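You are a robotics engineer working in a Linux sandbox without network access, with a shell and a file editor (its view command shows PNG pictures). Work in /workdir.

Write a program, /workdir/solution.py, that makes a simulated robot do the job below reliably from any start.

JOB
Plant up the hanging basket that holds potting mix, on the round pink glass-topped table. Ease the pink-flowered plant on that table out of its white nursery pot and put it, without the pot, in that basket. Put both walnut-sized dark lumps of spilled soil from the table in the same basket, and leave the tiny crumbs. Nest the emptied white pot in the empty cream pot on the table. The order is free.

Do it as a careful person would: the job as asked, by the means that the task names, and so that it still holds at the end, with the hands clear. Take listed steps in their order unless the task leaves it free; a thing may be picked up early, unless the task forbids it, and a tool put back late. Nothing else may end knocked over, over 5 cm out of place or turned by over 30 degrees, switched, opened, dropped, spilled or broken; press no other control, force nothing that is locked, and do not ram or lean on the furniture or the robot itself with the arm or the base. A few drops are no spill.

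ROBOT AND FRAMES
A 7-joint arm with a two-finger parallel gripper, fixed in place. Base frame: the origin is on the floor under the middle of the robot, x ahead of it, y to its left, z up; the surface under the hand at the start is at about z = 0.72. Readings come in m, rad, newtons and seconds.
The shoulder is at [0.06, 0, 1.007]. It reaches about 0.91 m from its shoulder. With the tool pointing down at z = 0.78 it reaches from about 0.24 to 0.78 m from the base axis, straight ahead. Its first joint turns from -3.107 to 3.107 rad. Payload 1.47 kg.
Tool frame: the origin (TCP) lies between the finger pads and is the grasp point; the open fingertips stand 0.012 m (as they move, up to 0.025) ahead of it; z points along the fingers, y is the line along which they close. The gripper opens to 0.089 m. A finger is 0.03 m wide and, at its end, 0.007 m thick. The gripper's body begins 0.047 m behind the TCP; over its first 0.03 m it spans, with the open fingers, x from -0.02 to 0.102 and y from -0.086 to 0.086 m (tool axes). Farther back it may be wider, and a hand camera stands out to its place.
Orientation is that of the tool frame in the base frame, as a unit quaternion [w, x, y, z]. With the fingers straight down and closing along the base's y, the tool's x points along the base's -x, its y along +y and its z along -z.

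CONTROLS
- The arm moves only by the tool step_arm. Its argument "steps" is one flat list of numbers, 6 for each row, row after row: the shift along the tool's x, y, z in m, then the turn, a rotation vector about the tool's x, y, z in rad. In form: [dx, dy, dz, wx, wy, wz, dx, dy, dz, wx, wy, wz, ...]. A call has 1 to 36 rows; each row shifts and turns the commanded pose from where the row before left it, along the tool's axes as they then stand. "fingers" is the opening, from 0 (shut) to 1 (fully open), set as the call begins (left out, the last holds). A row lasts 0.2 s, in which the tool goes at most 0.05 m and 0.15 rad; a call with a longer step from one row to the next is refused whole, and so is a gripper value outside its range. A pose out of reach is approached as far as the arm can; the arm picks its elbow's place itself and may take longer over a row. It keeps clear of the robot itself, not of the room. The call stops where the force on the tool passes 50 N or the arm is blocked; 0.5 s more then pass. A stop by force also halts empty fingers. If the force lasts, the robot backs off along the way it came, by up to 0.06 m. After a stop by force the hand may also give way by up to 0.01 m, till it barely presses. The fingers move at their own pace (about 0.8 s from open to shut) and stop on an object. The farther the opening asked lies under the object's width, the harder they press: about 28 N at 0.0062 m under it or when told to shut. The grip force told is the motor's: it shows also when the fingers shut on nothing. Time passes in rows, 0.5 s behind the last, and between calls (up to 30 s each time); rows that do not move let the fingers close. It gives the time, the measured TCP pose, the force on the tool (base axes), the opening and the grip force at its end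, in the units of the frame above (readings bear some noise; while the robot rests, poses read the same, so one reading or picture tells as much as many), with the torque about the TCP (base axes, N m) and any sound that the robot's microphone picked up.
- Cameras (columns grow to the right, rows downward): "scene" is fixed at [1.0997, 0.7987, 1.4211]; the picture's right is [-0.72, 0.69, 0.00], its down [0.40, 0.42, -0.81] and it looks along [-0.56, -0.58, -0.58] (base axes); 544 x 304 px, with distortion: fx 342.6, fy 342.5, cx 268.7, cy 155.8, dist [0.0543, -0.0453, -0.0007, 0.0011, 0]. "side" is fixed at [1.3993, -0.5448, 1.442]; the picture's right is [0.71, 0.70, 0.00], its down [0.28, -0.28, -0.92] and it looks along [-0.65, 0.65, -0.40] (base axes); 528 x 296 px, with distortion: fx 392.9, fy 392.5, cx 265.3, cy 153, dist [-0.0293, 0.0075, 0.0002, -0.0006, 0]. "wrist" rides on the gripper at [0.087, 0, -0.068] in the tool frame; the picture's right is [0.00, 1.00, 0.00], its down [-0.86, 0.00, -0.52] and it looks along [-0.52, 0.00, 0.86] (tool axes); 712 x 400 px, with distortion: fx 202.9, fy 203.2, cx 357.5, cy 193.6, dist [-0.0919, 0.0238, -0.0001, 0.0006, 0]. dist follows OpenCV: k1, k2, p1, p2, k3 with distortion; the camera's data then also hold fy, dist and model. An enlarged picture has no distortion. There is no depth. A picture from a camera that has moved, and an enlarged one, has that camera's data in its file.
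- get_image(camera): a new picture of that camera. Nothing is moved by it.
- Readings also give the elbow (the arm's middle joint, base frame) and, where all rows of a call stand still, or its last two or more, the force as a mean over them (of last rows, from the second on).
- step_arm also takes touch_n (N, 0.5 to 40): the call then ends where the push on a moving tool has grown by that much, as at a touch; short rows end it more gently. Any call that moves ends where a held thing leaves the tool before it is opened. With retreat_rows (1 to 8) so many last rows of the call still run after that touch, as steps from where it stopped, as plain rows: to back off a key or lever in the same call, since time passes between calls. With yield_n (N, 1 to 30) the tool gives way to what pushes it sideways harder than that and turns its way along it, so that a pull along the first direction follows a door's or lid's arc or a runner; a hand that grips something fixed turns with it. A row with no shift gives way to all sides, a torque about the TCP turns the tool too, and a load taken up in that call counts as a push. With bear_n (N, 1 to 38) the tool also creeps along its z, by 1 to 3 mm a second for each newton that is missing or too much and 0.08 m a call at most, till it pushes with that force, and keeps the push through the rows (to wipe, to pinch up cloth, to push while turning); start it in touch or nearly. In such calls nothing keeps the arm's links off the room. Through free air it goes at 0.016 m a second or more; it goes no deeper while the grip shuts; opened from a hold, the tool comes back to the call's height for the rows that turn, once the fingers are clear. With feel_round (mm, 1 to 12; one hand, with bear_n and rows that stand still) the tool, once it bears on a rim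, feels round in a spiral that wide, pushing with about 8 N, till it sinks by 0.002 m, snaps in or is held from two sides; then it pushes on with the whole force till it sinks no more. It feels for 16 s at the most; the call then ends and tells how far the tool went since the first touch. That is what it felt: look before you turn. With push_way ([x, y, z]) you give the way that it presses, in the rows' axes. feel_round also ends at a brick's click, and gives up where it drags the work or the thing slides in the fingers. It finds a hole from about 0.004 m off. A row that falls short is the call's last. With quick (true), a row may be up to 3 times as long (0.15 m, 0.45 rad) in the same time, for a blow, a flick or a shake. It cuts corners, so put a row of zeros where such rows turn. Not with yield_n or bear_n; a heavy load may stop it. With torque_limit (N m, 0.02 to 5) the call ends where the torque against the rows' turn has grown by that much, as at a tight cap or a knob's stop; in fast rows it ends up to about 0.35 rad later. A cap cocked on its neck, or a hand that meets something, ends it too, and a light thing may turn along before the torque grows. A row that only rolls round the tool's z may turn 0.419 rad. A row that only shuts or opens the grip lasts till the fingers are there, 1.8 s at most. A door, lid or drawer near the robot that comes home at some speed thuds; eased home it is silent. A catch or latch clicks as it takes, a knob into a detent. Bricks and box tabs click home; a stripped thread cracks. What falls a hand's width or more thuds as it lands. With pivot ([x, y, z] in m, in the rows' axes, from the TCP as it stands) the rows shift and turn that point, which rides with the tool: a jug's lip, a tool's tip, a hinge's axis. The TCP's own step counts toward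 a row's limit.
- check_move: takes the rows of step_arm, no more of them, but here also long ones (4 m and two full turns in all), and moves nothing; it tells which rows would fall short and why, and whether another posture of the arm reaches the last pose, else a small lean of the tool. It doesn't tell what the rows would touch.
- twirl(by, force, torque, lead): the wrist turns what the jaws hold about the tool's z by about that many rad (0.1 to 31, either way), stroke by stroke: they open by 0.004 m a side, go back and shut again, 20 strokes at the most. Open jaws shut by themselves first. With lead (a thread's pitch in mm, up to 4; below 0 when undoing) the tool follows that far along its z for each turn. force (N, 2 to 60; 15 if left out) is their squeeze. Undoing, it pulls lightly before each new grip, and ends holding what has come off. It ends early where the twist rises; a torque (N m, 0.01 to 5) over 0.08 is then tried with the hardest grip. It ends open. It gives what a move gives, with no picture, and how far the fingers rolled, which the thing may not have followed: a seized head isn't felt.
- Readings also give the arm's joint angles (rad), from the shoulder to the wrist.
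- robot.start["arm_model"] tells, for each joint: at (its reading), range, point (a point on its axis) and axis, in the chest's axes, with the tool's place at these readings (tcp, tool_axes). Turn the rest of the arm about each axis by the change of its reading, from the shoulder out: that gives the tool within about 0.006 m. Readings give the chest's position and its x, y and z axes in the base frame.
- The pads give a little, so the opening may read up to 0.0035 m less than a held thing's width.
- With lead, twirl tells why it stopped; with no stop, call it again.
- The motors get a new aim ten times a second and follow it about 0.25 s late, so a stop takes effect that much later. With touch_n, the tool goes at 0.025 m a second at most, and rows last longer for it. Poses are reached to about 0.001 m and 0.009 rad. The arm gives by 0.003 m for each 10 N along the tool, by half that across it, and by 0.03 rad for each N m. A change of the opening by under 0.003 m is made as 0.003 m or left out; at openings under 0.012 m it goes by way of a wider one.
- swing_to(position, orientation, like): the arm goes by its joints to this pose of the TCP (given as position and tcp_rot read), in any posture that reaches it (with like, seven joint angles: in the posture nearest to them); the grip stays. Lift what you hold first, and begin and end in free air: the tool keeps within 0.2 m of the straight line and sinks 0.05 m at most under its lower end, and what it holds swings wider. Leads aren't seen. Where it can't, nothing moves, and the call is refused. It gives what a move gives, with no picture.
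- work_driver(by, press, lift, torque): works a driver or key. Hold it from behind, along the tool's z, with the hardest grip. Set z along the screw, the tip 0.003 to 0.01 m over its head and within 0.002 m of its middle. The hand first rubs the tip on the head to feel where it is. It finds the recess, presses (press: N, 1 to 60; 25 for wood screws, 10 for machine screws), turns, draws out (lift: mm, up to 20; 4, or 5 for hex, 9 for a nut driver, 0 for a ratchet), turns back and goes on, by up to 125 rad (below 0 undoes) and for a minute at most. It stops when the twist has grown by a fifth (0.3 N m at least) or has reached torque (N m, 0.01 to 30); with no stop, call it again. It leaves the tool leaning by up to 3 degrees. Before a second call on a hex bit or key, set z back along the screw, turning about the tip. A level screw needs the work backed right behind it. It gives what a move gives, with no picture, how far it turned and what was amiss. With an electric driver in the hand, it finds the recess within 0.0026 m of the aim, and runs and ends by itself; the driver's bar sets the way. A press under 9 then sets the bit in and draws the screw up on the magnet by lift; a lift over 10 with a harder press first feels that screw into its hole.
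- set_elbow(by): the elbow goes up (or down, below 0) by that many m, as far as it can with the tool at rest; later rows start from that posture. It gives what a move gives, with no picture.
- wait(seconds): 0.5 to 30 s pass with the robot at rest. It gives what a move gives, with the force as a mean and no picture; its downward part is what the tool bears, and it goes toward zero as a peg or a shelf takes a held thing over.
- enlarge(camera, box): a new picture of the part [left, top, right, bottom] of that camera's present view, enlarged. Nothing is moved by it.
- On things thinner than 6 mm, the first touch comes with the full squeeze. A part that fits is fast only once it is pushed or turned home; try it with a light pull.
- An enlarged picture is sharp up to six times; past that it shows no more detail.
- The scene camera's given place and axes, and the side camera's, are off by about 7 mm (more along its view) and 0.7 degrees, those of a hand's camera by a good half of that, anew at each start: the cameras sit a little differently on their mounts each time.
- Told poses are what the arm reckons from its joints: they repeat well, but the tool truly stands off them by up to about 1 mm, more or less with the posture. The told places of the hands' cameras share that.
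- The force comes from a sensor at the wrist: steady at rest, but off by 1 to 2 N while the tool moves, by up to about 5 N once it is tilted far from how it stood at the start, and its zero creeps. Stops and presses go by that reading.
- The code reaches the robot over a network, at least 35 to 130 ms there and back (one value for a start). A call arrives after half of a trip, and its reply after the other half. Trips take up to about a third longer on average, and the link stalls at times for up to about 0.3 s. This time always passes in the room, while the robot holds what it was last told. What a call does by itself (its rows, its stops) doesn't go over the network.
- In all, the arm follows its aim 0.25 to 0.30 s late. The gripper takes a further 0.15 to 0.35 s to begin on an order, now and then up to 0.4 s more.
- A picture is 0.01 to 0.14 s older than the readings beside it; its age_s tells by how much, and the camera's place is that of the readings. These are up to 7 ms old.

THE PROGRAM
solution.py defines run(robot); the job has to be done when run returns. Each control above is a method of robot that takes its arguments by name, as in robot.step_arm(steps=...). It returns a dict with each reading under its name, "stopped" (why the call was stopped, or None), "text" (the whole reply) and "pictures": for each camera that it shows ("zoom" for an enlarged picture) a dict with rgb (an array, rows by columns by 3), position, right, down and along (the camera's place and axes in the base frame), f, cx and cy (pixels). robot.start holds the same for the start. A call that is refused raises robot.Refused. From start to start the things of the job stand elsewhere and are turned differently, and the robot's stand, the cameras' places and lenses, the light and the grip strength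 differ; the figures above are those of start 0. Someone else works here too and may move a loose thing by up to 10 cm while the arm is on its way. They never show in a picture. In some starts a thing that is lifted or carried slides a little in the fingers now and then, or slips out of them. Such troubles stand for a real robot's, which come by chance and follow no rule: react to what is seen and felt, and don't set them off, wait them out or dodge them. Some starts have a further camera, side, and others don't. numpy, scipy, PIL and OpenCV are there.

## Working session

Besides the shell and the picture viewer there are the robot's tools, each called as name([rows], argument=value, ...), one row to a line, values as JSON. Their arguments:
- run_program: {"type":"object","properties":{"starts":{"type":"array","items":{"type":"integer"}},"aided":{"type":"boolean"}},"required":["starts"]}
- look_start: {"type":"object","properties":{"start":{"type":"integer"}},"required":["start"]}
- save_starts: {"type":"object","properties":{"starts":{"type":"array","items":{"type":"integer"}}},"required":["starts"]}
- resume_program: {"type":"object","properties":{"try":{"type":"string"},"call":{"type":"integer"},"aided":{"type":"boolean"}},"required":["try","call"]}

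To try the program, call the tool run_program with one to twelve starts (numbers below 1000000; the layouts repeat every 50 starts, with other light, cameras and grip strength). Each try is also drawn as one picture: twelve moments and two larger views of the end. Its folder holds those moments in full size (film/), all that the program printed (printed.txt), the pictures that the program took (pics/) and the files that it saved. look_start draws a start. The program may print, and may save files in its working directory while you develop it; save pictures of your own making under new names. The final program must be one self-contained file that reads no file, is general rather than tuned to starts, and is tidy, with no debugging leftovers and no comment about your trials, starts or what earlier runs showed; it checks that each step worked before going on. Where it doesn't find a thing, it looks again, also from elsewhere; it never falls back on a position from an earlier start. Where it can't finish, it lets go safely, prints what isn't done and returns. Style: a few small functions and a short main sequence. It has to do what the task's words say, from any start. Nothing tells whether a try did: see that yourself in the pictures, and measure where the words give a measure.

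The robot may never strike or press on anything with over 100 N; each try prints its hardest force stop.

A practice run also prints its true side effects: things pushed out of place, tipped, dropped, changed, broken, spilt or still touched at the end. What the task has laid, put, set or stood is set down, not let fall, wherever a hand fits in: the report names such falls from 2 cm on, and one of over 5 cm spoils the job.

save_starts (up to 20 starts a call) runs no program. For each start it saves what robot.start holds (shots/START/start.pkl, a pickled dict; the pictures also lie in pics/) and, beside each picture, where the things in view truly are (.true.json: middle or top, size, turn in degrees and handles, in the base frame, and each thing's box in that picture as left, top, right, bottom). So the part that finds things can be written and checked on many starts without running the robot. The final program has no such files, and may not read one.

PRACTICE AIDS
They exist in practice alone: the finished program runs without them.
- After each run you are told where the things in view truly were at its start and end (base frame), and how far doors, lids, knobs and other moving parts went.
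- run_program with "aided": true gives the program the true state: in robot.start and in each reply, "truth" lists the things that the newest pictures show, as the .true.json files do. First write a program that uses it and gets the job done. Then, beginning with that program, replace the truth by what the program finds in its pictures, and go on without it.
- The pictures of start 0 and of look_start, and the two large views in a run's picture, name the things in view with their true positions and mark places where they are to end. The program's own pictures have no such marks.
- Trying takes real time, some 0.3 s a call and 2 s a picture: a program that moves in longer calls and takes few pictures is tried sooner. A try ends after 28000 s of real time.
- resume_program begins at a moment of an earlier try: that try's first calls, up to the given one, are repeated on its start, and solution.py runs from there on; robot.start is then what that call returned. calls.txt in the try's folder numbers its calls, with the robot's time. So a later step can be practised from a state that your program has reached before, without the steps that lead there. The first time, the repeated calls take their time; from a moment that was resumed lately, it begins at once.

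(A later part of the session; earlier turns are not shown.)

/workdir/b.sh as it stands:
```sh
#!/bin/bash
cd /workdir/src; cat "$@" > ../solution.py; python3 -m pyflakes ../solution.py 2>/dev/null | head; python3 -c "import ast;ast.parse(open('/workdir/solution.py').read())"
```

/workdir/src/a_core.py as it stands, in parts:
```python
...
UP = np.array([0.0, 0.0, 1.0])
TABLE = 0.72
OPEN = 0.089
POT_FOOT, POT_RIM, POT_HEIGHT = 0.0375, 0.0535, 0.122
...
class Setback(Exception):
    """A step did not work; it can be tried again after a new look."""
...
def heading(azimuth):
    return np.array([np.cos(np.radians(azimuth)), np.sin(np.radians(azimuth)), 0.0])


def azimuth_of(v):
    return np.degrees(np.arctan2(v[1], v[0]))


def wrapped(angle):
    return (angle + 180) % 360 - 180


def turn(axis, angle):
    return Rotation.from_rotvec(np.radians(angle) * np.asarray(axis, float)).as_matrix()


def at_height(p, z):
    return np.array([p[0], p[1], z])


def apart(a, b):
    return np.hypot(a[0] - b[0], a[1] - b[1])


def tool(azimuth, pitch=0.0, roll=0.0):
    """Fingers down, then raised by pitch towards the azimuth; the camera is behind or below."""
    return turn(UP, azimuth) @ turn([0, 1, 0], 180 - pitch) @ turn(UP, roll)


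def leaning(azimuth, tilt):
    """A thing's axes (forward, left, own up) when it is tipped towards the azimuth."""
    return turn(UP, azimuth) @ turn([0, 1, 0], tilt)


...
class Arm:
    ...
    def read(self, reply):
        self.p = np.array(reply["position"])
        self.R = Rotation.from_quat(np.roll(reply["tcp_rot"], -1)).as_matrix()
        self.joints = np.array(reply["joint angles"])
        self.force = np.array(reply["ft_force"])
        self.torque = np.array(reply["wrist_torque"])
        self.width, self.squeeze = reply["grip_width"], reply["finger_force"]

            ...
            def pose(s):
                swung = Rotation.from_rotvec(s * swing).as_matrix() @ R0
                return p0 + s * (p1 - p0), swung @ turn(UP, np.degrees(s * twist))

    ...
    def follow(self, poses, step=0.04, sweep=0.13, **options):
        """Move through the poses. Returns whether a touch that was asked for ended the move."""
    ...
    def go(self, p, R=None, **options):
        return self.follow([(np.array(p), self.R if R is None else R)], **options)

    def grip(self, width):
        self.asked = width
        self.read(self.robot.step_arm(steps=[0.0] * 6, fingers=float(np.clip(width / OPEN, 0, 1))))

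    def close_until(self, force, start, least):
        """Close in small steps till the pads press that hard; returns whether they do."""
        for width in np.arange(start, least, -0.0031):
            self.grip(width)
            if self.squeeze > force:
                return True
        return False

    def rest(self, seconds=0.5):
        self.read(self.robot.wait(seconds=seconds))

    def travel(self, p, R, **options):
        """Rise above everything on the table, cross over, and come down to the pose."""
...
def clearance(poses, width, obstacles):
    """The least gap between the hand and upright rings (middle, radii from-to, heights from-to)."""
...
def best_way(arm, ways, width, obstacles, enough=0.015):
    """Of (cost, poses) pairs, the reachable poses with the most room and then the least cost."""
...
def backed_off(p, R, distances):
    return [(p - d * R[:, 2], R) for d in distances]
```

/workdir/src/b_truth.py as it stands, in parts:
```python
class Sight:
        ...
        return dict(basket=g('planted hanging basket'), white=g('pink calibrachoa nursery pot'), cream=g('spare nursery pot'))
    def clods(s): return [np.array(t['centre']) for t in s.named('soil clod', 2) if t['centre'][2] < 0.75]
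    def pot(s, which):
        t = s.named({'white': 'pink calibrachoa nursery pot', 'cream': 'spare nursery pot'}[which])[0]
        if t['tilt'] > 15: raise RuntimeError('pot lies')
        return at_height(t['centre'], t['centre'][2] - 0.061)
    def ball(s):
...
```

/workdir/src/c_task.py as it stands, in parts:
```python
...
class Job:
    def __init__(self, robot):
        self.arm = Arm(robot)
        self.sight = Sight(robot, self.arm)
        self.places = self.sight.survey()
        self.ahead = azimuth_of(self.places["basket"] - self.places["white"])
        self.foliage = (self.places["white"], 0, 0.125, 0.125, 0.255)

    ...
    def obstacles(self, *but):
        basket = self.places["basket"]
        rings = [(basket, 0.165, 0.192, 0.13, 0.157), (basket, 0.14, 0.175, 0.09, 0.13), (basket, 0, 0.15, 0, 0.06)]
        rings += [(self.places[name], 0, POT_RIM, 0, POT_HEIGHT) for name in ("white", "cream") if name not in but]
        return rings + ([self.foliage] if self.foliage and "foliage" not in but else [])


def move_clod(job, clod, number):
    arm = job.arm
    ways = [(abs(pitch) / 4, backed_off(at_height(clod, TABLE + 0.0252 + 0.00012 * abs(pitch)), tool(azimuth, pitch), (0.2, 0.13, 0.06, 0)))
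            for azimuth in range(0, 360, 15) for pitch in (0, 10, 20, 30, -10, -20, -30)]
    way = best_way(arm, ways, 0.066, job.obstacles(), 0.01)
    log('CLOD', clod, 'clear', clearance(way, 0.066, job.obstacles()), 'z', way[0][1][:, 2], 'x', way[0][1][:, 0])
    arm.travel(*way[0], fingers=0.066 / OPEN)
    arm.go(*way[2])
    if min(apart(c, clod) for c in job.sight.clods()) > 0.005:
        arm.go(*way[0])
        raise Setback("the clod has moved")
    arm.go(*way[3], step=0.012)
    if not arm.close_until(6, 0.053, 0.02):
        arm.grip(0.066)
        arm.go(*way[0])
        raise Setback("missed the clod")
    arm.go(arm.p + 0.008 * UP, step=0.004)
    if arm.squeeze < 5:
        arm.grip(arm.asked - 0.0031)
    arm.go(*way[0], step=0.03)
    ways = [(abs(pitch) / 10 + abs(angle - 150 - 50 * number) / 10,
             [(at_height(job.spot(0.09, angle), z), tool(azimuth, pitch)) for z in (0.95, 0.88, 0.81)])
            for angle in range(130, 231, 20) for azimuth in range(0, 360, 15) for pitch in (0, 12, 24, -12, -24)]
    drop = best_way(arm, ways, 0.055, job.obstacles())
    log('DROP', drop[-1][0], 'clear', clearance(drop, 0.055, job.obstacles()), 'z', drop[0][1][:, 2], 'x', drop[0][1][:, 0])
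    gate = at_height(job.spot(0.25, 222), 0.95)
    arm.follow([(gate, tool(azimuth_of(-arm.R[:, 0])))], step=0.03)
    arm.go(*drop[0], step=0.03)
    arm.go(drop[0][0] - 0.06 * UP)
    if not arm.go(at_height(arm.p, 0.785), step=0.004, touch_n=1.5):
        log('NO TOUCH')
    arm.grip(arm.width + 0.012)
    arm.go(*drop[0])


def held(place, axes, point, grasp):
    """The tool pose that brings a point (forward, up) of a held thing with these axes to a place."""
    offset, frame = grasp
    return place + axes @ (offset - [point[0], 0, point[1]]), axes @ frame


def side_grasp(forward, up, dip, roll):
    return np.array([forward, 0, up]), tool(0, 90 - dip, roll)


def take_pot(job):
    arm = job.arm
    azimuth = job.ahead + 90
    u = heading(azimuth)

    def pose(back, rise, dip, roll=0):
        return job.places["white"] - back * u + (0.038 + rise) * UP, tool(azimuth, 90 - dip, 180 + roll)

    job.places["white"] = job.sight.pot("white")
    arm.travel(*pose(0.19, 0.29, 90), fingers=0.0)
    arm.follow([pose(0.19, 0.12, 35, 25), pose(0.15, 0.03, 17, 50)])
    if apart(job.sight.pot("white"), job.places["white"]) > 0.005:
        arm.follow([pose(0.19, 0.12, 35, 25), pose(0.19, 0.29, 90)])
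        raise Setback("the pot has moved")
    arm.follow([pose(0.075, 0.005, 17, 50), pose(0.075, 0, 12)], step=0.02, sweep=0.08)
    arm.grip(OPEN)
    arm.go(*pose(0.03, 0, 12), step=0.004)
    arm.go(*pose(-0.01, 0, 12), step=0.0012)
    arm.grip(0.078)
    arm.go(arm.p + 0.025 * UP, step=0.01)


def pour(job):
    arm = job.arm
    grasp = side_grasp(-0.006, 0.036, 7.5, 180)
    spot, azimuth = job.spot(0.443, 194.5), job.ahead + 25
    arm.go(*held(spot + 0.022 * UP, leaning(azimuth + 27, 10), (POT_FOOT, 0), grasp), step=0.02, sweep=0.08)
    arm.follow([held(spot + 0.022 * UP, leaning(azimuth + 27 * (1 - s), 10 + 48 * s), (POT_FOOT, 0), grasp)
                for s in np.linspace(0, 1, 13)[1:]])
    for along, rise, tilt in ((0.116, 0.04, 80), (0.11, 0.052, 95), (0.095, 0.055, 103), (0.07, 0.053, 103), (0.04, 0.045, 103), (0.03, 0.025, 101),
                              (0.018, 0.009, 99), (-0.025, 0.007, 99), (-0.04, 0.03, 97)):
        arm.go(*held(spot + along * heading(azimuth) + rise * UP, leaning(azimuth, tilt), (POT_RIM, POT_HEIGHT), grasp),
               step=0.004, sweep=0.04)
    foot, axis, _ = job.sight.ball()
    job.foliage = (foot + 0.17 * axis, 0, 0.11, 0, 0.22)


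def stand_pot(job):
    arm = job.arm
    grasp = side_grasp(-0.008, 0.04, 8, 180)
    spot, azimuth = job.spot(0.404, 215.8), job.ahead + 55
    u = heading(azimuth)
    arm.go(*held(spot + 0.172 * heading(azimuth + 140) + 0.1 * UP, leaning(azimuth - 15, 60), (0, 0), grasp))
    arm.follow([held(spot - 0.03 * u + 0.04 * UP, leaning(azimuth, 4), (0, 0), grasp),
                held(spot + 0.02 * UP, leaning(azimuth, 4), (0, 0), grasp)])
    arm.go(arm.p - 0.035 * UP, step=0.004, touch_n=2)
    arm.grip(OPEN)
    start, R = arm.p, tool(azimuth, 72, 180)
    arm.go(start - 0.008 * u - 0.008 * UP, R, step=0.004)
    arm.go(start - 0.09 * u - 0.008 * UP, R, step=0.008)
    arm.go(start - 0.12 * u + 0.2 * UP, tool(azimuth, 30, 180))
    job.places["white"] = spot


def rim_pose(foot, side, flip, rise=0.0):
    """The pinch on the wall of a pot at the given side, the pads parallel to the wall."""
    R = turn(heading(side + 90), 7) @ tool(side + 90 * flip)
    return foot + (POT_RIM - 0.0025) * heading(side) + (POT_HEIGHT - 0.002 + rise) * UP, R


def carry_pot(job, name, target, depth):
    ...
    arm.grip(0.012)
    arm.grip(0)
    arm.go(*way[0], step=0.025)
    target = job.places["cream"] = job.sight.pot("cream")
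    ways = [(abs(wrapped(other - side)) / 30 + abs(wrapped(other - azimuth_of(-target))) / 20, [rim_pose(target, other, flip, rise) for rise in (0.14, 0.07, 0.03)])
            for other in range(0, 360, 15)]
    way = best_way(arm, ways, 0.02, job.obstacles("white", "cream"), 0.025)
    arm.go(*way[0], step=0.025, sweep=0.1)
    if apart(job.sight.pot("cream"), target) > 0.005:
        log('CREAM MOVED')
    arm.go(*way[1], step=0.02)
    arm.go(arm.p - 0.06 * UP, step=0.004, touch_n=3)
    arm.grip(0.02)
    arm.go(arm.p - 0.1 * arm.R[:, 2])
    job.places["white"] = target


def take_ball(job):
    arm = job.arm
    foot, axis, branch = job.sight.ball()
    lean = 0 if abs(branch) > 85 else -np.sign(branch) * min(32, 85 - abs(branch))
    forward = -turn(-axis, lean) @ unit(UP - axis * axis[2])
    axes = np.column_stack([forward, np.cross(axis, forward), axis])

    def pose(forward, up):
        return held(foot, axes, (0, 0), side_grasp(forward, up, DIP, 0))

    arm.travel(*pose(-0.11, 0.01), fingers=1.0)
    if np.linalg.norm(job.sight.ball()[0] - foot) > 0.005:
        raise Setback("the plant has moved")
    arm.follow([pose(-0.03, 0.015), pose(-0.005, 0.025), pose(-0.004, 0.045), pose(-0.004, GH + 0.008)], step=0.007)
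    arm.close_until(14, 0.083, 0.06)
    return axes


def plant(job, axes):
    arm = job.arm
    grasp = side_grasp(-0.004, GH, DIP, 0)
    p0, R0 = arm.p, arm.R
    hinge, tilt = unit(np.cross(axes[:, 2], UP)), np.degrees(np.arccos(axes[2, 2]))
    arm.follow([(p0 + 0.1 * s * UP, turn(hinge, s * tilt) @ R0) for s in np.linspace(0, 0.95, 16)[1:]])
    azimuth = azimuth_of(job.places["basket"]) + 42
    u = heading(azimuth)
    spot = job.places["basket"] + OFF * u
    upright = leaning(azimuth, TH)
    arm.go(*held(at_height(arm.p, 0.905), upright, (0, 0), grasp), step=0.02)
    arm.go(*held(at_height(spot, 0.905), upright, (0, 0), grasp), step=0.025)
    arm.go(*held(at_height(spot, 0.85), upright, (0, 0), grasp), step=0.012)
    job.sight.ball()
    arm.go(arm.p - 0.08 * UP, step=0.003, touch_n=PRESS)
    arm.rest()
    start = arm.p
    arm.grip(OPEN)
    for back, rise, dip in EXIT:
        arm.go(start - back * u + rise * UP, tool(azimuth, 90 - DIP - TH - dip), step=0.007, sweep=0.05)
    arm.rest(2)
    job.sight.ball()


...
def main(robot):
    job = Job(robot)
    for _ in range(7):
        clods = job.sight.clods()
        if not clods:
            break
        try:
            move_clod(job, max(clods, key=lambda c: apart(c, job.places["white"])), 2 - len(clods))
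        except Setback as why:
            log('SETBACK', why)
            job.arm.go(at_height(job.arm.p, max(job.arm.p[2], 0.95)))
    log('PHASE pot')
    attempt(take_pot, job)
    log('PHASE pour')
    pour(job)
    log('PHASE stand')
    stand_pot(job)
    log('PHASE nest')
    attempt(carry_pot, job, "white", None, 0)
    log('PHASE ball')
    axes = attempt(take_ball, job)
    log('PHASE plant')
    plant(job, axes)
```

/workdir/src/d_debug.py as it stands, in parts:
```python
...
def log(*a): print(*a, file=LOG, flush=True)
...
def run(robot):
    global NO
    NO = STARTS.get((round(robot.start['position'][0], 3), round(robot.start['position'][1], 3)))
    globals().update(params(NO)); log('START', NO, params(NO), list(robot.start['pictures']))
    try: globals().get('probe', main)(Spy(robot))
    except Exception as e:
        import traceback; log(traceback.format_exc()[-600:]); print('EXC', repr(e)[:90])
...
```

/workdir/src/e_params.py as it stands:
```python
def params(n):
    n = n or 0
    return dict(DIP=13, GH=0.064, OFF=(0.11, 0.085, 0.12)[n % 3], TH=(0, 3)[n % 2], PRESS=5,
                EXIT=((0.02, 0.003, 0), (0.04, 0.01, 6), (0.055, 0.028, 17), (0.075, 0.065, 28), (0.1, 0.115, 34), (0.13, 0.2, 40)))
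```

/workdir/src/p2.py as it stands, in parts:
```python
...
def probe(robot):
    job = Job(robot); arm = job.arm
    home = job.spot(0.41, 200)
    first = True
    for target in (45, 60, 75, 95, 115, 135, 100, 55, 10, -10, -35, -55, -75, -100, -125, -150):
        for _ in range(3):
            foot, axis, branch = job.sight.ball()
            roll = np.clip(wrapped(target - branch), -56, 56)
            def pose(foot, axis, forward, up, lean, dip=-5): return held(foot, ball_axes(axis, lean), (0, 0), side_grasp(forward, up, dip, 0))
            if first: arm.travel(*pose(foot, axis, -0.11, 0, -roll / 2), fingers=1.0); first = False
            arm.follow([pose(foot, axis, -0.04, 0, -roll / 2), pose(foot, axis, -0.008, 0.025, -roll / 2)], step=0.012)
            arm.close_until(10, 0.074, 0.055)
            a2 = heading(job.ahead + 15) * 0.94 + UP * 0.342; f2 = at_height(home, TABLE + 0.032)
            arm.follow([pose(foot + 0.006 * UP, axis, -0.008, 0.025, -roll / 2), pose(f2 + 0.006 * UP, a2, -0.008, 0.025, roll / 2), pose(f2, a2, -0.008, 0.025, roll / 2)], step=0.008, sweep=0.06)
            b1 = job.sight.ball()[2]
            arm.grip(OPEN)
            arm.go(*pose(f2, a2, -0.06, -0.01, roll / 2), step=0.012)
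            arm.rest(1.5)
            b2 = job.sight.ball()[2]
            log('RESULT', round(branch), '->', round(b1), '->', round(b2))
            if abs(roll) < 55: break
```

```bash
cd /workdir; sed -n '128,133p' runs/064_start4/calls.txt | cut -c1-140; head -c 600 runs/065_start4/calls.txt; grep -n "" runs/064_start4/calls.txt | sed -n '100,106p' | cut -c1-140; cat runs/065_start4/printed.txt | head -5
```

```text
1 0.1 s get_image
2 0.1 s get_image
3 0.2 s get_image
4 0.3 s get_image
5 8.1 s step_arm
6 10.7 s step_arm
7 12.1 s step_arm
8 12.2 s get_image
9 13.8 s step_arm
10 15.2 s step_arm
11 16.5 s step_arm
12 17.8 s step_arm
13 19.1 s step_arm
14 20.4 s step_arm
15 21.1 s step_arm
16 23.7 s step_arm
17 23.8 s get_image
18 26.6 s step_arm
19 28.8 s step_arm
20 28.9 s get_image
21 30.6 s step_arm
22 32.0 s step_arm
23 34.1 s step_arm
24 35.4 s step_arm
25 36.7 s step_arm
26 38.0 s step_arm
27 39.3 s step_arm
28 41.2 s step_arm
29 42.4 s step_arm
30 44.4 s step_arm
31 46.3 s step_arm
32 50.7 s step_arm100:100 180.4 s step_arm
101:101 181.6 s step_arm
102:102 183.6 s step_arm
103:103 183.7 s get_image
104:104 190.6 s step_arm
105:105 190.7 s get_image
106:106 195.9 s step_arm
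```

resume_program(try="064_start4", call=102, aided=true)

```text
start 4: the program ran to its end; ended at 207 s after 9 calls; force stops 0; side effects: spare pot tipped; pink main pot tipped; spare pot on the floor; pink main pot on the floor; soil clod broken; basket planted was pushed out of place; picture: runs/068_start4/film.png
truly, at the start (base frame, m): pink calibrachoa plant middle [0.378, 0.264, 0.776], turned -45.0 degrees; planted hanging basket middle [0.644, 0.485, 0.798], turned -35.0 degrees; soil clod middle [0.585, 0.086, 0.736], turned 53.0 degrees; soil clod middle [0.49, 0.204, 0.732], turned -53.0 degrees; pink calibrachoa nursery pot middle [0.378, 0.264, 0.781], turned -165.0 degrees; spare nursery pot middle [0.672, 0.163, 0.781], turned -45.0 degrees; pink calibrachoa shoots middle [0.376, 0.327, 0.901], turned to 0.2 degrees (shut 0.0, open -50.0); plant label middle [0.382, 0.479, 0.89], turned 51.0 degrees; plant food jar lid middle [0.36, 0.499, 0.88], turned -39.0 degrees; pink calibrachoa shoots middle [0.307, 0.272, 0.874], turned to 0.2 degrees (shut 0.0, open -50.0); pink calibrachoa shoots middle [0.438, 0.26, 0.904], turned to 0.1 degrees (shut 0.0, open -50.0); pink calibrachoa shoots middle [0.384, 0.202, 0.896], turned to 0.1 degrees (shut 0.0, open -50.0); plant food jar middle [0.36, 0.499, 0.803], turned -39.0 degrees
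truly, at the end (base frame, m): pink calibrachoa plant middle [0.791, 0.162, 0.775], turned 9.0 degrees; planted hanging basket middle [0.698, 0.534, 0.8], turned -4.0 degrees; soil clod middle [0.633, 0.497, 0.809], turned -149.0 degrees; soil clod middle [0.701, 0.468, 0.81], turned 43.0 degrees; pink calibrachoa nursery pot middle [1.137, 0.132, 0.045], turned 48.0 degrees; spare nursery pot middle [1.583, -0.369, 0.046], turned 157.0 degrees; pink calibrachoa shoots middle [0.702, 0.223, 0.83], turned to 0.3 degrees (shut 0.0, open -50.0); pink calibrachoa shoots middle [0.793, 0.262, 0.866], turned to -1.7 degrees (shut 0.0, open -50.0); pink calibrachoa shoots middle [0.809, 0.3, 0.8], turned to 0.0 degrees (shut 0.0, open -50.0); pink calibrachoa shoots middle [0.732, 0.291, 0.786], turned to -13.0 degrees (shut 0.0, open -50.0); purple petunia shoots middle [1.128, -0.047, 0.94], turned to 0.4 degrees (shut 0.0, open -50.0); green begonia shoots middle [1.023, -0.198, 0.958], turned to 0.1 degrees (shut 0.0, open -50.0)
truly, parts that move: pink calibrachoa shoots turns from 0 (shut) to -50 (open) degrees: 0.2 at the start, 0.2 to 0.2 on the way, 0.2 at the end; pink calibrachoa shoots turns from 0 (shut) to -50 (open) degrees: 0.2 at the start, 0.2 to 0.2 on the way, 0.2 at the end; pink calibrachoa shoots turns from 0 (shut) to -50 (open) degrees: 0.1 at the start, 0.1 to 0.1 on the way, 0.1 at the end; pink calibrachoa shoots turns from 0 (shut) to -50 (open) degrees: 0.1 at the start, 0.1 to 0.1 on the way, 0.1 at the end; pink calibrachoa shoots turns from 0 (shut) to -50 (open) degrees: -9.2 at the start, -9.2 to -9.2 on the way, -9.2 at the end; pink calibrachoa shoots turns from 0 (shut) to -50 (open) degrees: 0.2 at the start, 0.2 to 0.2 on the way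, 0.2 at the end; pink calibrachoa shoots turns from 0 (shut) to -50 (open) degrees: 0.1 at the start, 0.1 to 0.1 on the way, 0.1 at the end; pink calibrachoa shoots turns from 0 (shut) to -50 (open) degrees: 0.2 at the start, 0.2 to 0.2 on the way, 0.2 at the end
EXC Setback('the arm fell short')
```

```bash
cd /workdir; cut -c1-170 runs/068_start4/log.txt | head -30; tail -12 runs/068_start4/calls.txt
```

```text
START None {'DIP': 13, 'GH': 0.064, 'OFF': 0.11, 'TH': 0, 'PRESS': 5, 'EXIT': ((0.02, 0.003, 0), (0.04, 0.01, 6), (0.055, 0.028, 17), (0.075, 0.065, 28), (0.1, 0.115, 34)
1 get_image pl(430 201 769 t70 y-62) bk(644 485 798 t0 y-35) cl49(570 487 809 t23 y178) cl41(609 428 809 t10 y9) pot(674 160 820 t0 y30) cr(674 160 781 t0 y-41) lab(382 4
2 get_image sh[-14]
3 get_image sh[-14]
4 get_image sh[-14]
BALL [0.43  0.201 0.769] [0.84 0.42 0.33] branch 21
5 (364 142 852) F0,-1,-1 w89.0/0 j7 2.3  jar(360 499 803 t0 y-39) sh[-14]
6 (405 187 769) F0,-0,-0 w89.0/0 j7 1.5  sh[-14]
7 (405 187 769) F0,-1,0 w75.2/19 j7 1.5  sh[-14] mean force=[0.06, -0.54, -0.17]
8 (676 147 772) F-2,-5,-3 w75.5/16 j7 1.2  pl(680 174 773 t72 y-14) bk(697 534 800 t1 y-4) cl49(632 498 809 t22 y-150) cl41(700 468 810 t20 y43) pot(879 159 751 t103 y119
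9 (797 136 775) F0,-1,-3 w75.5/16 j7 1.2  pl(791 162 776 t69 y9) pot(1137 133 45 t83 y46) cr(1579 -367 46 t83 y159) sh[-12] out of reach, approached as far as the arm can
y(robot))
         ~~~~~~~~~~~~~~~~~~~~~~~~~~~~^^^^^^^^^^^^
  File "solution.py", line 557, in probe
    arm.follow([pose(foot + 0.006 * UP, axis, -0.008, 0.025, -roll / 2), pose(f2 + 0.006 * UP, a2, -0.008, 0.025, roll / 2), pose(f2, a2, -0.008, 0.025, roll / 2)], step=
    ~~~~~~~~~~^^^^^^^^^^^^^^^^^^^^^^^^^^^^^^^^^^^^^^^^^^^^^^^^^^^^^^^^^^^^^^^^^^^^^^^^^^^^^^^^^^^^^^^^^^^^^^^^^^^^^^^^^^^^^^^^^^^^^^^^^^^^^^^^^^^^^^^^^^^^^^^^^^^^^^^^^^^^
  File "solution.py", line 168, in follow
    raise Setback("the arm fell short")
<run_path>.Setback: the arm fell short

100 180.4 s step_arm
101 181.6 s step_arm
102 183.6 s step_arm
103 183.6 s get_image
104 183.7 s get_image
105 183.8 s get_image
106 183.9 s get_image
107 190.3 s step_arm
108 193.7 s step_arm
109 195.2 s step_arm
110 203.0 s step_arm
111 207.0 s step_arm
```

View /workdir/runs/068_start4/film.png

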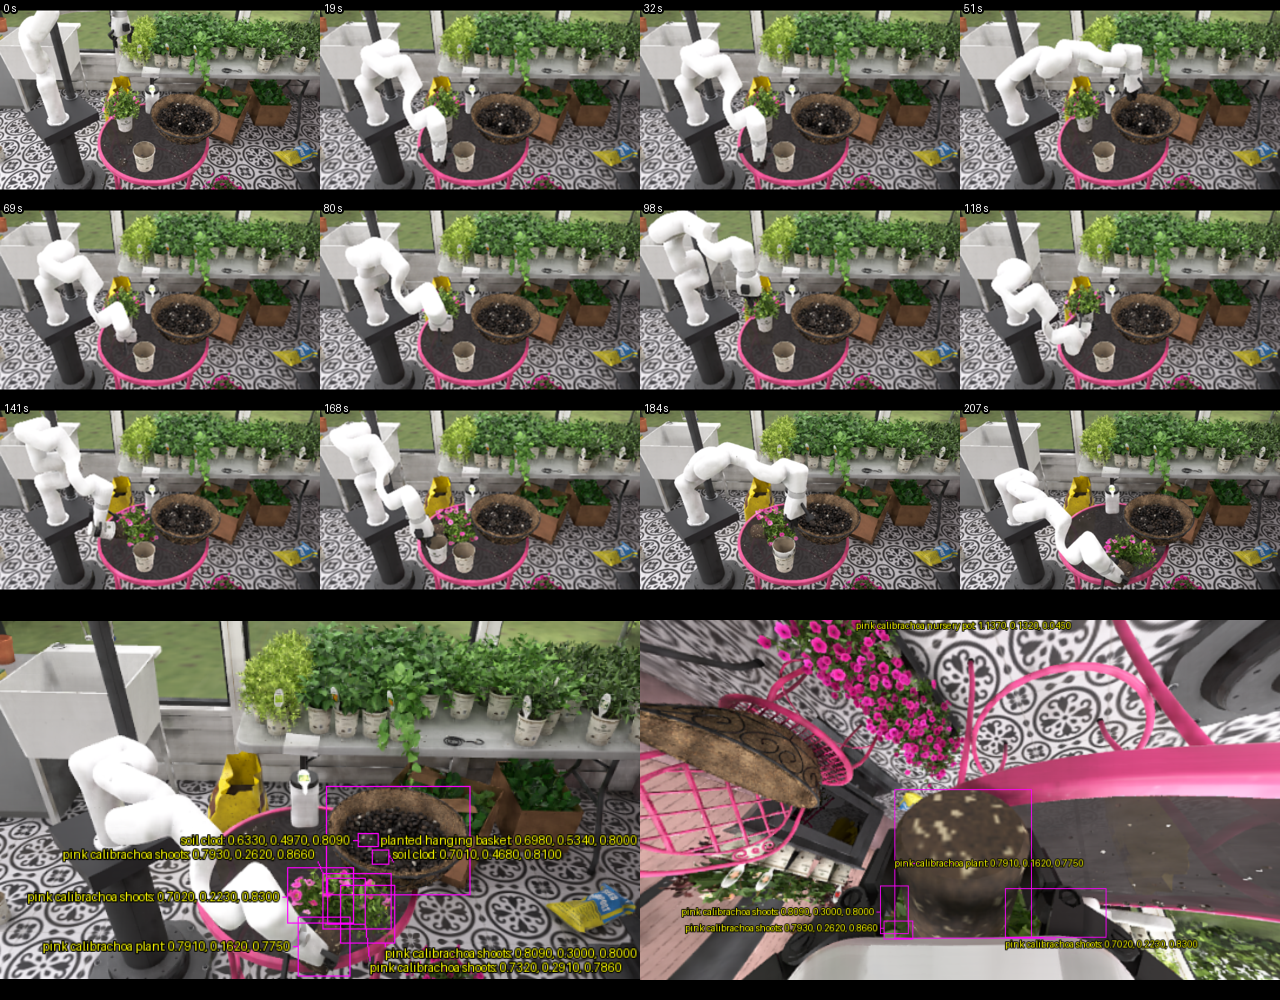

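```bash
cd /workdir; sed -i 's/    home = job.spot(0.41, 200)/    job.ahead = 39.7; home = job.spot(0.43, 196)/' src/p2.py; ./b.sh a_core.py b_truth.py c_task.py d_debug.py e_params.py p2.py; python3 -c "
import numpy as np
B=np.array([.644,.485]); a=np.radians(39.7+196); print(B+.43*np.array([np.cos(a),np.sin(a)]))"
```

```text
[0.4016838  0.12977773]
```

resume_program(try="064_start4", call=102, aided=true)

```text
start 4: the program ran to its end; ended at 209 s after 17 calls; force stops 0; side effects: soil clod broken; pink main is still touched; picture: runs/069_start4/film.png
truly, at the start (base frame, m): pink calibrachoa plant middle [0.378, 0.264, 0.776], turned -45.0 degrees; planted hanging basket middle [0.644, 0.485, 0.798], turned -35.0 degrees; soil clod middle [0.585, 0.086, 0.736], turned 53.0 degrees; soil clod middle [0.49, 0.204, 0.732], turned -53.0 degrees; pink calibrachoa nursery pot middle [0.378, 0.264, 0.781], turned -165.0 degrees; spare nursery pot middle [0.672, 0.163, 0.781], turned -45.0 degrees; pink calibrachoa shoots middle [0.376, 0.327, 0.901], turned to 0.2 degrees (shut 0.0, open -50.0); plant label middle [0.382, 0.479, 0.89], turned 51.0 degrees; plant food jar lid middle [0.36, 0.499, 0.88], turned -39.0 degrees; pink calibrachoa shoots middle [0.307, 0.272, 0.874], turned to 0.2 degrees (shut 0.0, open -50.0); pink calibrachoa shoots middle [0.438, 0.26, 0.904], turned to 0.1 degrees (shut 0.0, open -50.0); pink calibrachoa shoots middle [0.384, 0.202, 0.896], turned to 0.1 degrees (shut 0.0, open -50.0); plant food jar middle [0.36, 0.499, 0.803], turned -39.0 degrees
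truly, at the end (base frame, m): pink calibrachoa plant middle [0.434, 0.171, 0.769], turned -44.0 degrees; planted hanging basket middle [0.644, 0.485, 0.798], turned -35.0 degrees; soil clod middle [0.57, 0.487, 0.808], turned 179.0 degrees; soil clod middle [0.61, 0.428, 0.809], turned 9.0 degrees; pink calibrachoa nursery pot middle [0.674, 0.16, 0.82], turned 30.0 degrees; spare nursery pot middle [0.674, 0.16, 0.781], turned -41.0 degrees; pink calibrachoa shoots middle [0.431, 0.279, 0.825], turned to -0.5 degrees (shut 0.0, open -50.0); pink calibrachoa shoots middle [0.515, 0.228, 0.861], turned to -1.0 degrees (shut 0.0, open -50.0); pink calibrachoa shoots middle [0.555, 0.239, 0.794], turned to -0.1 degrees (shut 0.0, open -50.0); pink calibrachoa shoots middle [0.505, 0.294, 0.786], turned to -17.7 degrees (shut 0.0, open -50.0); soil crumb middle [0.305, 0.274, 0.725], turned -45.0 degrees; soil crumb middle [0.331, 0.329, 0.725], turned -32.0 degrees; soil crumb middle [0.287, 0.315, 0.724], turned -45.0 degrees; soil crumb middle [0.291, 0.348, 0.724], turned -45.0 degrees; soil crumb middle [0.3, 0.378, 0.725], turned -45.0 degrees; soil crumb middle [0.304, 0.41, 0.724], turned -45.0 degrees
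truly, parts that move: pink calibrachoa shoots turns from 0 (shut) to -50 (open) degrees: 0.2 at the start, 0.2 to 0.2 on the way, 0.2 at the end; pink calibrachoa shoots turns from 0 (shut) to -50 (open) degrees: 0.2 at the start, 0.2 to 0.2 on the way, 0.2 at the end; pink calibrachoa shoots turns from 0 (shut) to -50 (open) degrees: 0.1 at the start, 0.1 to 0.1 on the way, 0.1 at the end; pink calibrachoa shoots turns from 0 (shut) to -50 (open) degrees: 0.1 at the start, 0.1 to 0.1 on the way, 0.1 at the end; pink calibrachoa shoots turns from 0 (shut) to -50 (open) degrees: -1.8 at the start, -1.8 to -1.8 on the way, -1.8 at the end; pink calibrachoa shoots turns from 0 (shut) to -50 (open) degrees: -14.4 at the start, -14.4 to -14.4 on the way, -14.4 at the end; pink calibrachoa shoots turns from 0 (shut) to -50 (open) degrees: -1.4 at the start, -1.4 to -1.2 on the way, -1.2 at the end; pink calibrachoa shoots turns from 0 (shut) to -50 (open) degrees: -1.4 at the start, -1.5 to -1.4 on the way, -1.5 at the end
EXC Setback('stopped in row 7: the held thing left the tool; the commanded pose is now the mea
```

```bash
cd /workdir; cut -c1-170 runs/069_start4/log.txt | sed -n 6,26p
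```

```text
BALL [0.43  0.201 0.769] [0.84 0.42 0.33] branch 21
5 (364 142 852) F0,-1,-1 w89.0/0 j7 2.3  jar(360 499 803 t0 y-39) sh[-14]
6 (405 187 769) F0,-0,-0 w89.0/0 j7 1.5  sh[-14]
7 (405 187 769) F0,-1,0 w75.2/19 j7 1.5  sh[-14] mean force=[0.06, -0.54, -0.17]
8 (412 148 769) F0,-0,-1 w75.2/18 j7 0.3  pl(430 170 770 t69 y-42) sh[-17]
9 get_image sh[-17]
BALL [0.43 0.17 0.77] [0.54 0.77 0.35] branch 45
10 (412 148 769) F-0,-0,-0 w89.0/0 j7 0.3  pl(435 167 769 t69 y-43) sh[-14] mean force=[-0.04, -0.35, -0.18]
11 (374 113 803) F-0,-0,-0 w89.0/0 j7 0.3  sh[-14]
12 (374 113 803) F-0,-0,-0 w89.0/0 j7 0.3  sh[-14] mean force=[-0.13, -0.22, -0.21]
13 get_image sh[-14]
BALL [0.435 0.167 0.769] [0.57 0.74 0.36] branch 39
RESULT 21 -> 45 -> 39
14 get_image sh[-14]
BALL [0.435 0.167 0.769] [0.57 0.74 0.36] branch 39
15 (418 144 767) F-0,-0,-0 w89.0/0 j7 1.3  sh[-14]
16 (419 144 766) F-0,-1,0 w76.2/18 j7 1.3  sh[-14] mean force=[-0.15, -0.5, 0.11]
17 (414 147 774) F1,0,1 w73.9/2 j7 0.8 in row 7: the held thing left the to pl(434 171 769 t69 y-44) sh[-17] stopped in row 7=the held thing left the tool; the commanded 
solution.py", line 557, in probe
    arm.follow([pose(foot + 0.006 * UP, axis, -0.008, 0.025, -roll / 2), pose(f2 + 0.006 * UP, a2, -0.008, 0.025, roll / 2), pose(f2, a2, -0.008, 0.025, roll / 2)], step=
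    ~~~~~~~~~~^^^^^^^^^^^^^^^^^^^^^^^^^^^^^^^^^^^^^^^^^^^^^^^^^^^^^^^^^^^^^^^^^^^^^^^^^^^^^^^^^^^^^^^^^^^^^^^^^^^^^^^^^^^^^^^^^^^^^^^^^^^^^^^^^^^^^^^^^^^^^^^^^^^^^^^^^^^^
```

```bash
cd /workdir; sed -i 's/-0.008, 0.025/0.001, 0.03/g; s/for target in (45, 60,/for target in (60,/; s/arm.close_until(10, 0.074, 0.055)/arm.close_until(10, 0.075, 0.055)/' src/p2.py; ./b.sh a_core.py b_truth.py c_task.py d_debug.py e_params.py p2.py
```

```text
(no output)
```

resume_program(try="064_start4", call=102, aided=true)

```text
start 4: the program ran to its end; ended at 292 s after 75 calls; force stops 0; side effects: soil clod broken; pink main is still touched; picture: runs/070_start4/film.png
truly, at the start (base frame, m): pink calibrachoa plant middle [0.378, 0.264, 0.776], turned -45.0 degrees; planted hanging basket middle [0.644, 0.485, 0.798], turned -35.0 degrees; soil clod middle [0.585, 0.086, 0.736], turned 53.0 degrees; soil clod middle [0.49, 0.204, 0.732], turned -53.0 degrees; pink calibrachoa nursery pot middle [0.378, 0.264, 0.781], turned -165.0 degrees; spare nursery pot middle [0.672, 0.163, 0.781], turned -45.0 degrees; pink calibrachoa shoots middle [0.376, 0.327, 0.901], turned to 0.2 degrees (shut 0.0, open -50.0); plant label middle [0.382, 0.479, 0.89], turned 51.0 degrees; plant food jar lid middle [0.36, 0.499, 0.88], turned -39.0 degrees; pink calibrachoa shoots middle [0.307, 0.272, 0.874], turned to 0.2 degrees (shut 0.0, open -50.0); pink calibrachoa shoots middle [0.438, 0.26, 0.904], turned to 0.1 degrees (shut 0.0, open -50.0); pink calibrachoa shoots middle [0.384, 0.202, 0.896], turned to 0.1 degrees (shut 0.0, open -50.0); plant food jar middle [0.36, 0.499, 0.803], turned -39.0 degrees
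truly, at the end (base frame, m): pink calibrachoa plant middle [0.446, 0.18, 0.769], turned -46.0 degrees; planted hanging basket middle [0.644, 0.485, 0.798], turned -35.0 degrees; soil clod middle [0.57, 0.489, 0.807], turned 177.0 degrees; soil clod middle [0.612, 0.427, 0.807], turned 9.0 degrees; pink calibrachoa nursery pot middle [0.674, 0.16, 0.82], turned 30.0 degrees; spare nursery pot middle [0.674, 0.16, 0.781], turned -41.0 degrees; pink calibrachoa shoots middle [0.455, 0.281, 0.835], turned to -0.5 degrees (shut 0.0, open -50.0); pink calibrachoa shoots middle [0.541, 0.224, 0.855], turned to -1.0 degrees (shut 0.0, open -50.0); soil crumb middle [0.305, 0.274, 0.725], turned -45.0 degrees; pink calibrachoa shoots middle [0.569, 0.25, 0.794], turned to -8.2 degrees (shut 0.0, open -50.0); pink calibrachoa shoots middle [0.521, 0.301, 0.783], turned to -12.9 degrees (shut 0.0, open -50.0); soil crumb middle [0.331, 0.329, 0.725], turned -32.0 degrees; soil crumb middle [0.287, 0.315, 0.724], turned -45.0 degrees; soil crumb middle [0.291, 0.348, 0.724], turned -45.0 degrees; soil crumb middle [0.3, 0.378, 0.725], turned -45.0 degrees; soil crumb middle [0.304, 0.41, 0.724], turned -45.0 degrees
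truly, parts that move: pink calibrachoa shoots turns from 0 (shut) to -50 (open) degrees: 0.2 at the start, 0.2 to 0.2 on the way, 0.2 at the end; pink calibrachoa shoots turns from 0 (shut) to -50 (open) degrees: 0.2 at the start, 0.2 to 0.2 on the way, 0.2 at the end; pink calibrachoa shoots turns from 0 (shut) to -50 (open) degrees: 0.1 at the start, 0.1 to 0.1 on the way, 0.1 at the end; pink calibrachoa shoots turns from 0 (shut) to -50 (open) degrees: 0.1 at the start, 0.1 to 0.1 on the way, 0.1 at the end; pink calibrachoa shoots turns from 0 (shut) to -50 (open) degrees: -1.8 at the start, -1.8 to -1.8 on the way, -1.8 at the end; pink calibrachoa shoots turns from 0 (shut) to -50 (open) degrees: -14.4 at the start, -14.5 to -14.4 on the way, -14.5 at the end; pink calibrachoa shoots turns from 0 (shut) to -50 (open) degrees: -1.4 at the start, -1.4 to -1.4 on the way, -1.4 at the end; pink calibrachoa shoots turns from 0 (shut) to -50 (open) degrees: -1.4 at the start, -1.4 to -1.4 on the way, -1.4 at the end
EXC Setback('stopped in row 8: the held thing left the tool; the commanded pose is now the mea
```

```bash
cd /workdir; grep -B1 RESULT runs/070_start4/log.txt | grep -v '^--' | cut -c1-100 | paste - - ; grep -v "^BALL\|get_image" runs/070_start4/log.txt | tail -12 | cut -c1-150
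```

```text
BALL [0.441 0.16  0.769] [0.65 0.67 0.37] branch 40	RESULT 21 -> 59 -> 40
BALL [0.44  0.169 0.769] [0.58 0.74 0.34] branch 63	RESULT 40 -> 77 -> 63
BALL [0.428 0.172 0.775] [0.45 0.73 0.51] branch 99	RESULT 63 -> 96 -> 99
BALL [0.437 0.166 0.775] [0.6  0.61 0.52] branch 100	RESULT 99 -> 113 -> 100
BALL [0.446 0.166 0.775] [0.68 0.53 0.51] branch 98	RESULT 100 -> 46 -> 98
BALL [0.432 0.169 0.775] [0.5  0.7  0.51] branch 98	RESULT 98 -> 101 -> 98
BALL [0.441 0.161 0.769] [0.66 0.65 0.36] branch 38	RESULT 98 -> 54 -> 38
72 (427 146 760) F-1,-0,1 w89.0/0 j7 1.0  pl(451 168 768 t72 y-54) sh[-21, -12]
73 (427 146 760) F-1,-0,0 w74.9/0 j7 1.0  sh[-19] mean force=[-0.86, -0.31, 0.56]
74 (426 146 760) F-1,-0,1 w74.2/18 j7 1.0  sh[-19] mean force=[-1.18, -0.52, 1.16]
75 (423 151 767) F0,-1,0 w72.0/26 j7 1.3 in row 8: the held thing left the to pl(446 180 769 t69 y-46) sh[-12] stopped in row 8=the held thing left th
^^^
  File "solution.py", line 557, in probe
    arm.follow([pose(foot + 0.006 * UP, axis, 0.001, 0.03, -roll / 2), pose(f2 + 0.006 * UP, a2, 0.001, 0.03, roll / 2), pose(f2, a2, 0.001, 0.03, rol
    ~~~~~~~~~~^^^^^^^^^^^^^^^^^^^^^^^^^^^^^^^^^^^^^^^^^^^^^^^^^^^^^^^^^^^^^^^^^^^^^^^^^^^^^^^^^^^^^^^^^^^^^^^^^^^^^^^^^^^^^^^^^^^^^^^^^^^^^^^^^^^^^^^^
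  File "solution.py", line 165, in follow
    raise Setback(reply["stopped"])
<run_path>.Setback: stopped in row 8: the held thing left the tool; the commanded pose is now the measured one
```

```bash
cd /workdir
python3 - <<'E'
s=open('src/a_core.py').read()
old=s[s.index('    def grip(self, width):'):s.index('    def rest(self')]
new='''    def grip(self, width):
        before, self.asked = self.width, width
        self.read(self.robot.step_arm(steps=[0.0] * 6, fingers=float(np.clip(width / OPEN, 0, 1))))
        if abs(self.width - before) < 0.0015 < abs(self.width - width):
            self.rest()

    def close_until(self, force, start, least):
        """Close in small steps till the pads press that hard; returns whether they do."""
        for width in np.arange(start, least, -0.0032):
            self.grip(width)
            if self.squeeze > force:
                return True
        return False

'''
s=s.replace(old,new); open('src/a_core.py','w').write(s)

s=open('src/c_task.py').read()
old=s[s.index('def move_clod'):s.index('def held(')]
new='''def move_clod(job, clod, number):
    arm = job.arm
    ways = [(abs(pitch) / 4, backed_off(at_height(clod, TABLE + 0.0255 + 0.00012 * abs(pitch)), tool(azimuth, pitch), (0.2, 0.13, 0.06, 0)))
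            for azimuth in range(0, 360, 15) for pitch in (0, 10, 20, 30, -10, -20, -30)]
    way = best_way(arm, ways, 0.066, job.obstacles(), 0.01)
    log('CLOD', clod, 'clear', clearance(way, 0.066, job.obstacles()), 'z', way[0][1][:, 2], 'x', way[0][1][:, 0])
    arm.travel(*way[0], fingers=0.066 / OPEN)
    arm.go(*way[2])
    job.sight.snap('clod')
    if min(apart(c, clod) for c in job.sight.clods()) > 0.005:
        arm.go(*way[0])
        raise Setback("the clod has moved")
    arm.go(*way[3], step=0.012)
    if not arm.close_until(2.5, 0.053, 0.02):
        arm.grip(0.066)
        arm.go(*way[0])
        raise Setback("missed the clod")
    arm.go(arm.p + 0.006 * UP, step=0.004)
    if arm.squeeze < 2.5:
        arm.grip(arm.asked - 0.0032)
    middle, R = job.spot(0.28, 205), arm.R
    low = at_height(arm.p, TABLE + 0.065)
    ways = [(-s, [(low + t * (at_height(middle, low[2]) - low), R) for t in np.linspace(0, s, 6)]
             + [(low + s * (at_height(middle, low[2]) - low) + rise * UP, R) for rise in (0.05, 0.1, 0.14)])
            for s in np.linspace(0, 1, 6)]
    arm.follow(best_way(arm, ways, 0.05, job.obstacles(), 0.004), step=0.03)
    ways = [(abs(pitch) / 10 + abs(wrapped(azimuth - azimuth_of(-R[:, 0]))) / 100,
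             [(at_height(job.places["basket"] + 0.115 * heading(job.lane + 75 + 35 * number), z), tool(azimuth, pitch)) for z in (0.93, 0.88, 0.825)])
            for azimuth in range(0, 360, 15) for pitch in (0, 12, 24, -12, -24)]
    drop = best_way(arm, ways, 0.055, job.obstacles(), 0.008)
    log('DROP', drop[-1][0], 'clear', clearance(drop, 0.055, job.obstacles()), 'z', drop[0][1][:, 2], 'x', drop[0][1][:, 0])
    arm.go(at_height(job.spot(0.21, 205), 0.93), tool(azimuth_of(-arm.R[:, 0])), step=0.03)
    arm.follow(drop[:2], step=0.03)
    job.sight.snap('drop')
    for _ in range(2):
        if not arm.go(at_height(arm.p, 0.8), step=0.004, touch_n=1.2):
            log('NO TOUCH')
        arm.rest(1)
    arm.grip(arm.width + 0.01)
    arm.go(*drop[0])


'''
s=s.replace(old,new)
s=s.replace('''        self.foliage = (self.places["white"]''','''        self.lane = azimuth_of(self.places["basket"]) + 42
        self.foliage = (self.places["white"]''')
s=s.replace('''def side_grasp(forward, up, dip, roll):
    return np.array([forward, 0, up]), tool(0, 90 - dip, roll)''','''def side_grasp(forward, up, dip, roll, azimuth=0):
    return forward * heading(azimuth) + up * UP, tool(azimuth, 90 - dip, roll)''')
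s=s.replace('''    if apart(job.sight.pot("white"), job.places["white"]) > 0.005:''','''    job.sight.snap('potted')
    if apart(job.sight.pot("white"), job.places["white"]) > 0.005:''')
s=s.replace('''    arm.grip(0.078)
    arm.go(arm.p + 0.025 * UP, step=0.01)''','''    arm.grip(0.078)
    job.sight.snap('held0')
    arm.go(arm.p + 0.02 * UP, step=0.01)''')
old=s[s.index('def pour(job)'):s.index('def rim_pose')]
new='''def pour(job):
    arm = job.arm
    grasp = side_grasp(-0.006, 0.036, 7.5, 180, 65)
    spot, azimuth = job.spot(0.443, 194.5), job.ahead + 25
    arm.go(*held(spot + 0.018 * UP, leaning(azimuth, 5), (POT_FOOT, 0), grasp), step=0.02, sweep=0.08)
    job.sight.snap('held1')
    arm.follow([held(spot + 0.02 * UP, leaning(azimuth, tilt), (POT_FOOT, 0), grasp) for tilt in range(10, 60, 8)])
    job.sight.snap('held2')
    for along, rise, tilt in POUR:
        arm.go(*held(spot + along * heading(azimuth) + rise * UP, leaning(azimuth, tilt), (POT_RIM, POT_HEIGHT), grasp),
               step=0.004, sweep=0.04)
    job.sight.snap('held3')
    foot, axis, _ = job.sight.ball()
    job.foliage = (foot + 0.17 * axis, 0, 0.11, 0, 0.22)


def stand_pot(job):
    arm = job.arm
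    grasp = side_grasp(-0.006, 0.036, 7.5, 180)
    spot, azimuth = job.spot(0.404, 215.8), job.ahead + 70
    u = heading(azimuth)
    arm.go(*held(spot + 0.11 * heading(azimuth + 130) + 0.06 * UP, leaning(azimuth - 45, 45) @ turn(UP, 55), (0, 0), grasp))
    arm.go(*held(spot + 0.015 * UP, leaning(azimuth, 0), (0, 0), grasp))
    job.sight.snap('held4')
    arm.go(arm.p - 0.03 * UP, step=0.004, touch_n=2)
    arm.grip(OPEN)
    start, R = arm.p, tool(azimuth, 72, 180)
    arm.go(start - 0.008 * u - 0.006 * UP, R, step=0.004)
    arm.go(start - 0.09 * u - 0.006 * UP, R, step=0.008)
    job.sight.snap('stood')
    arm.go(start - 0.12 * u + 0.2 * UP, tool(azimuth, 30, 180))
    job.sight.snap('after')
    job.places["white"] = spot


'''
s=s.replace(old,new)
s=s.replace('''    arm.go(*way[2])
    if apart(job.sight.pot(name), foot)''','''    arm.go(*way[2])
    job.sight.snap('rim')
    if apart(job.sight.pot(name), foot)''')
s=s.replace('''    if apart(job.sight.pot("cream"), target) > 0.005:''','''    job.sight.snap('over')
    if apart(job.sight.pot("cream"), target) > 0.005:''')
s=s.replace('''    job.places["white"] = target
''','''    job.sight.snap('nested')
    job.places["white"] = target
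''')
s=s.replace("min(32, 85 - abs(branch))","min(38, 85 - abs(branch))")
s=s.replace('''    if np.linalg.norm(job.sight.ball()[0] - foot) > 0.005:''','''    job.sight.snap('ball')
    if np.linalg.norm(job.sight.ball()[0] - foot) > 0.005:''')
s=s.replace('''    arm.follow([pose(-0.03, 0.015), pose(-0.005, 0.025),''','''    arm.go(*pose(-0.045, 0.012), step=0.015)
    job.sight.snap('ball2')
    arm.follow([pose(-0.005, 0.025),''')
s=s.replace('''    arm.close_until(14, 0.083, 0.06)
''','''    arm.close_until(14, 0.083, 0.06)
    job.sight.snap('ballheld')
''')
s=s.replace("    azimuth = azimuth_of(job.places[\"basket\"]) + 42\n","    azimuth = job.lane\n")
s=s.replace('''    job.sight.ball()
    arm.go(arm.p - 0.08 * UP, step=0.003, touch_n=PRESS)
    arm.rest()
''','''    job.sight.snap('ballover')
    for _ in range(2):
        arm.go(at_height(arm.p, 0.865), step=0.003, touch_n=PRESS)
        arm.rest()
''')
s=s.replace('''    arm.rest(2)
    job.sight.ball()''','''    arm.rest(2)
    job.sight.snap('end')
    job.sight.ball()''')
s=s.replace('''    job = Job(robot)
    for _ in range(7):''','''    job = Job(robot)
    job.sight.tour(job)
    for _ in range(7):''')
open('src/c_task.py','w').write(s)

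s=open('src/b_truth.py').read()
s=s.replace("if t['centre'][2] < 0.75]","if 0.7 < t['centre'][2] < 0.75]")
s+='''    def snap(s, tag, box=None):
        r = s.robot.enlarge(camera='wrist', box=box) if box else s.robot.get_image(camera='wrist')
        pic = list(r['pictures'].values())[0]; T = {(t['name'], tuple(t['centre'])): t for t in r['truth']}
        others = {}
        for cam in ('side', 'scene')[:1 + (tag in ('after', 'end', 'nested'))]:
            try: q = s.robot.get_image(camera=cam)
            except s.robot.Refused: continue
            others[cam] = q['pictures'][cam]
            for t in q['truth']: T[t['name'], tuple(t['centre'])] = t
        import pickle; s.count = getattr(s, 'count', 0) + 1
        pickle.dump(dict(tag=tag, pic=pic, truth=list(T.values()), p=s.arm.p, R=s.arm.R, width=s.arm.width, torque=s.arm.torque, force=s.arm.force, others=others), open('snap%02d_%s.pkl' % (s.count, tag), 'wb'))
    def tour(s, job):
        middle = job.places['white'] + 0.18 * heading(job.ahead - 10.7); radial = azimuth_of(middle)
        for k, (distance, angle, look, pitch) in enumerate(((0.2, 180, 0, 0), (0.2, -115, 80, 0), (0.1, 110, -80, 0))):
            s.arm.travel(at_height(middle + distance * heading(radial + angle), 1.08), tool(radial + look, pitch), fingers=1.0)
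            s.snap('tour%d' % k)
            if k == 1: s.snap('zoom', [178, 40, 534, 240])
'''
open('src/b_truth.py','w').write(s)
E
cat > src/e_params.py <<'E'
def params(n):
    n = n or 0
    return dict(DIP=13, GH=0.064, OFF=(0.1, 0.085)[n % 2], TH=(3, 6)[n // 2 % 2], PRESS=5,
                POUR=((0.116, 0.042, 80), (0.11, 0.054, 93), (0.095, 0.056, 100), (0.07, 0.054, 100), (0.045, 0.044, 98), (0.03, 0.025, 95), (0.015, 0.008, 94), (-0.025, 0.006, 96), (-0.035, 0.03, 90)),
                EXIT=((0.045, 0.002, 0), (0.075, 0.012, 6), (0.11, 0.03, 15), (0.145, 0.06, 25), (0.16, 0.2, 35)))
E
sed -i "s/log('START', NO, params(NO), list/log('START', NO, OFF, TH, list/" src/d_debug.py
./b.sh a_core.py b_truth.py c_task.py d_debug.py e_params.py
```

```text
(no output)
```

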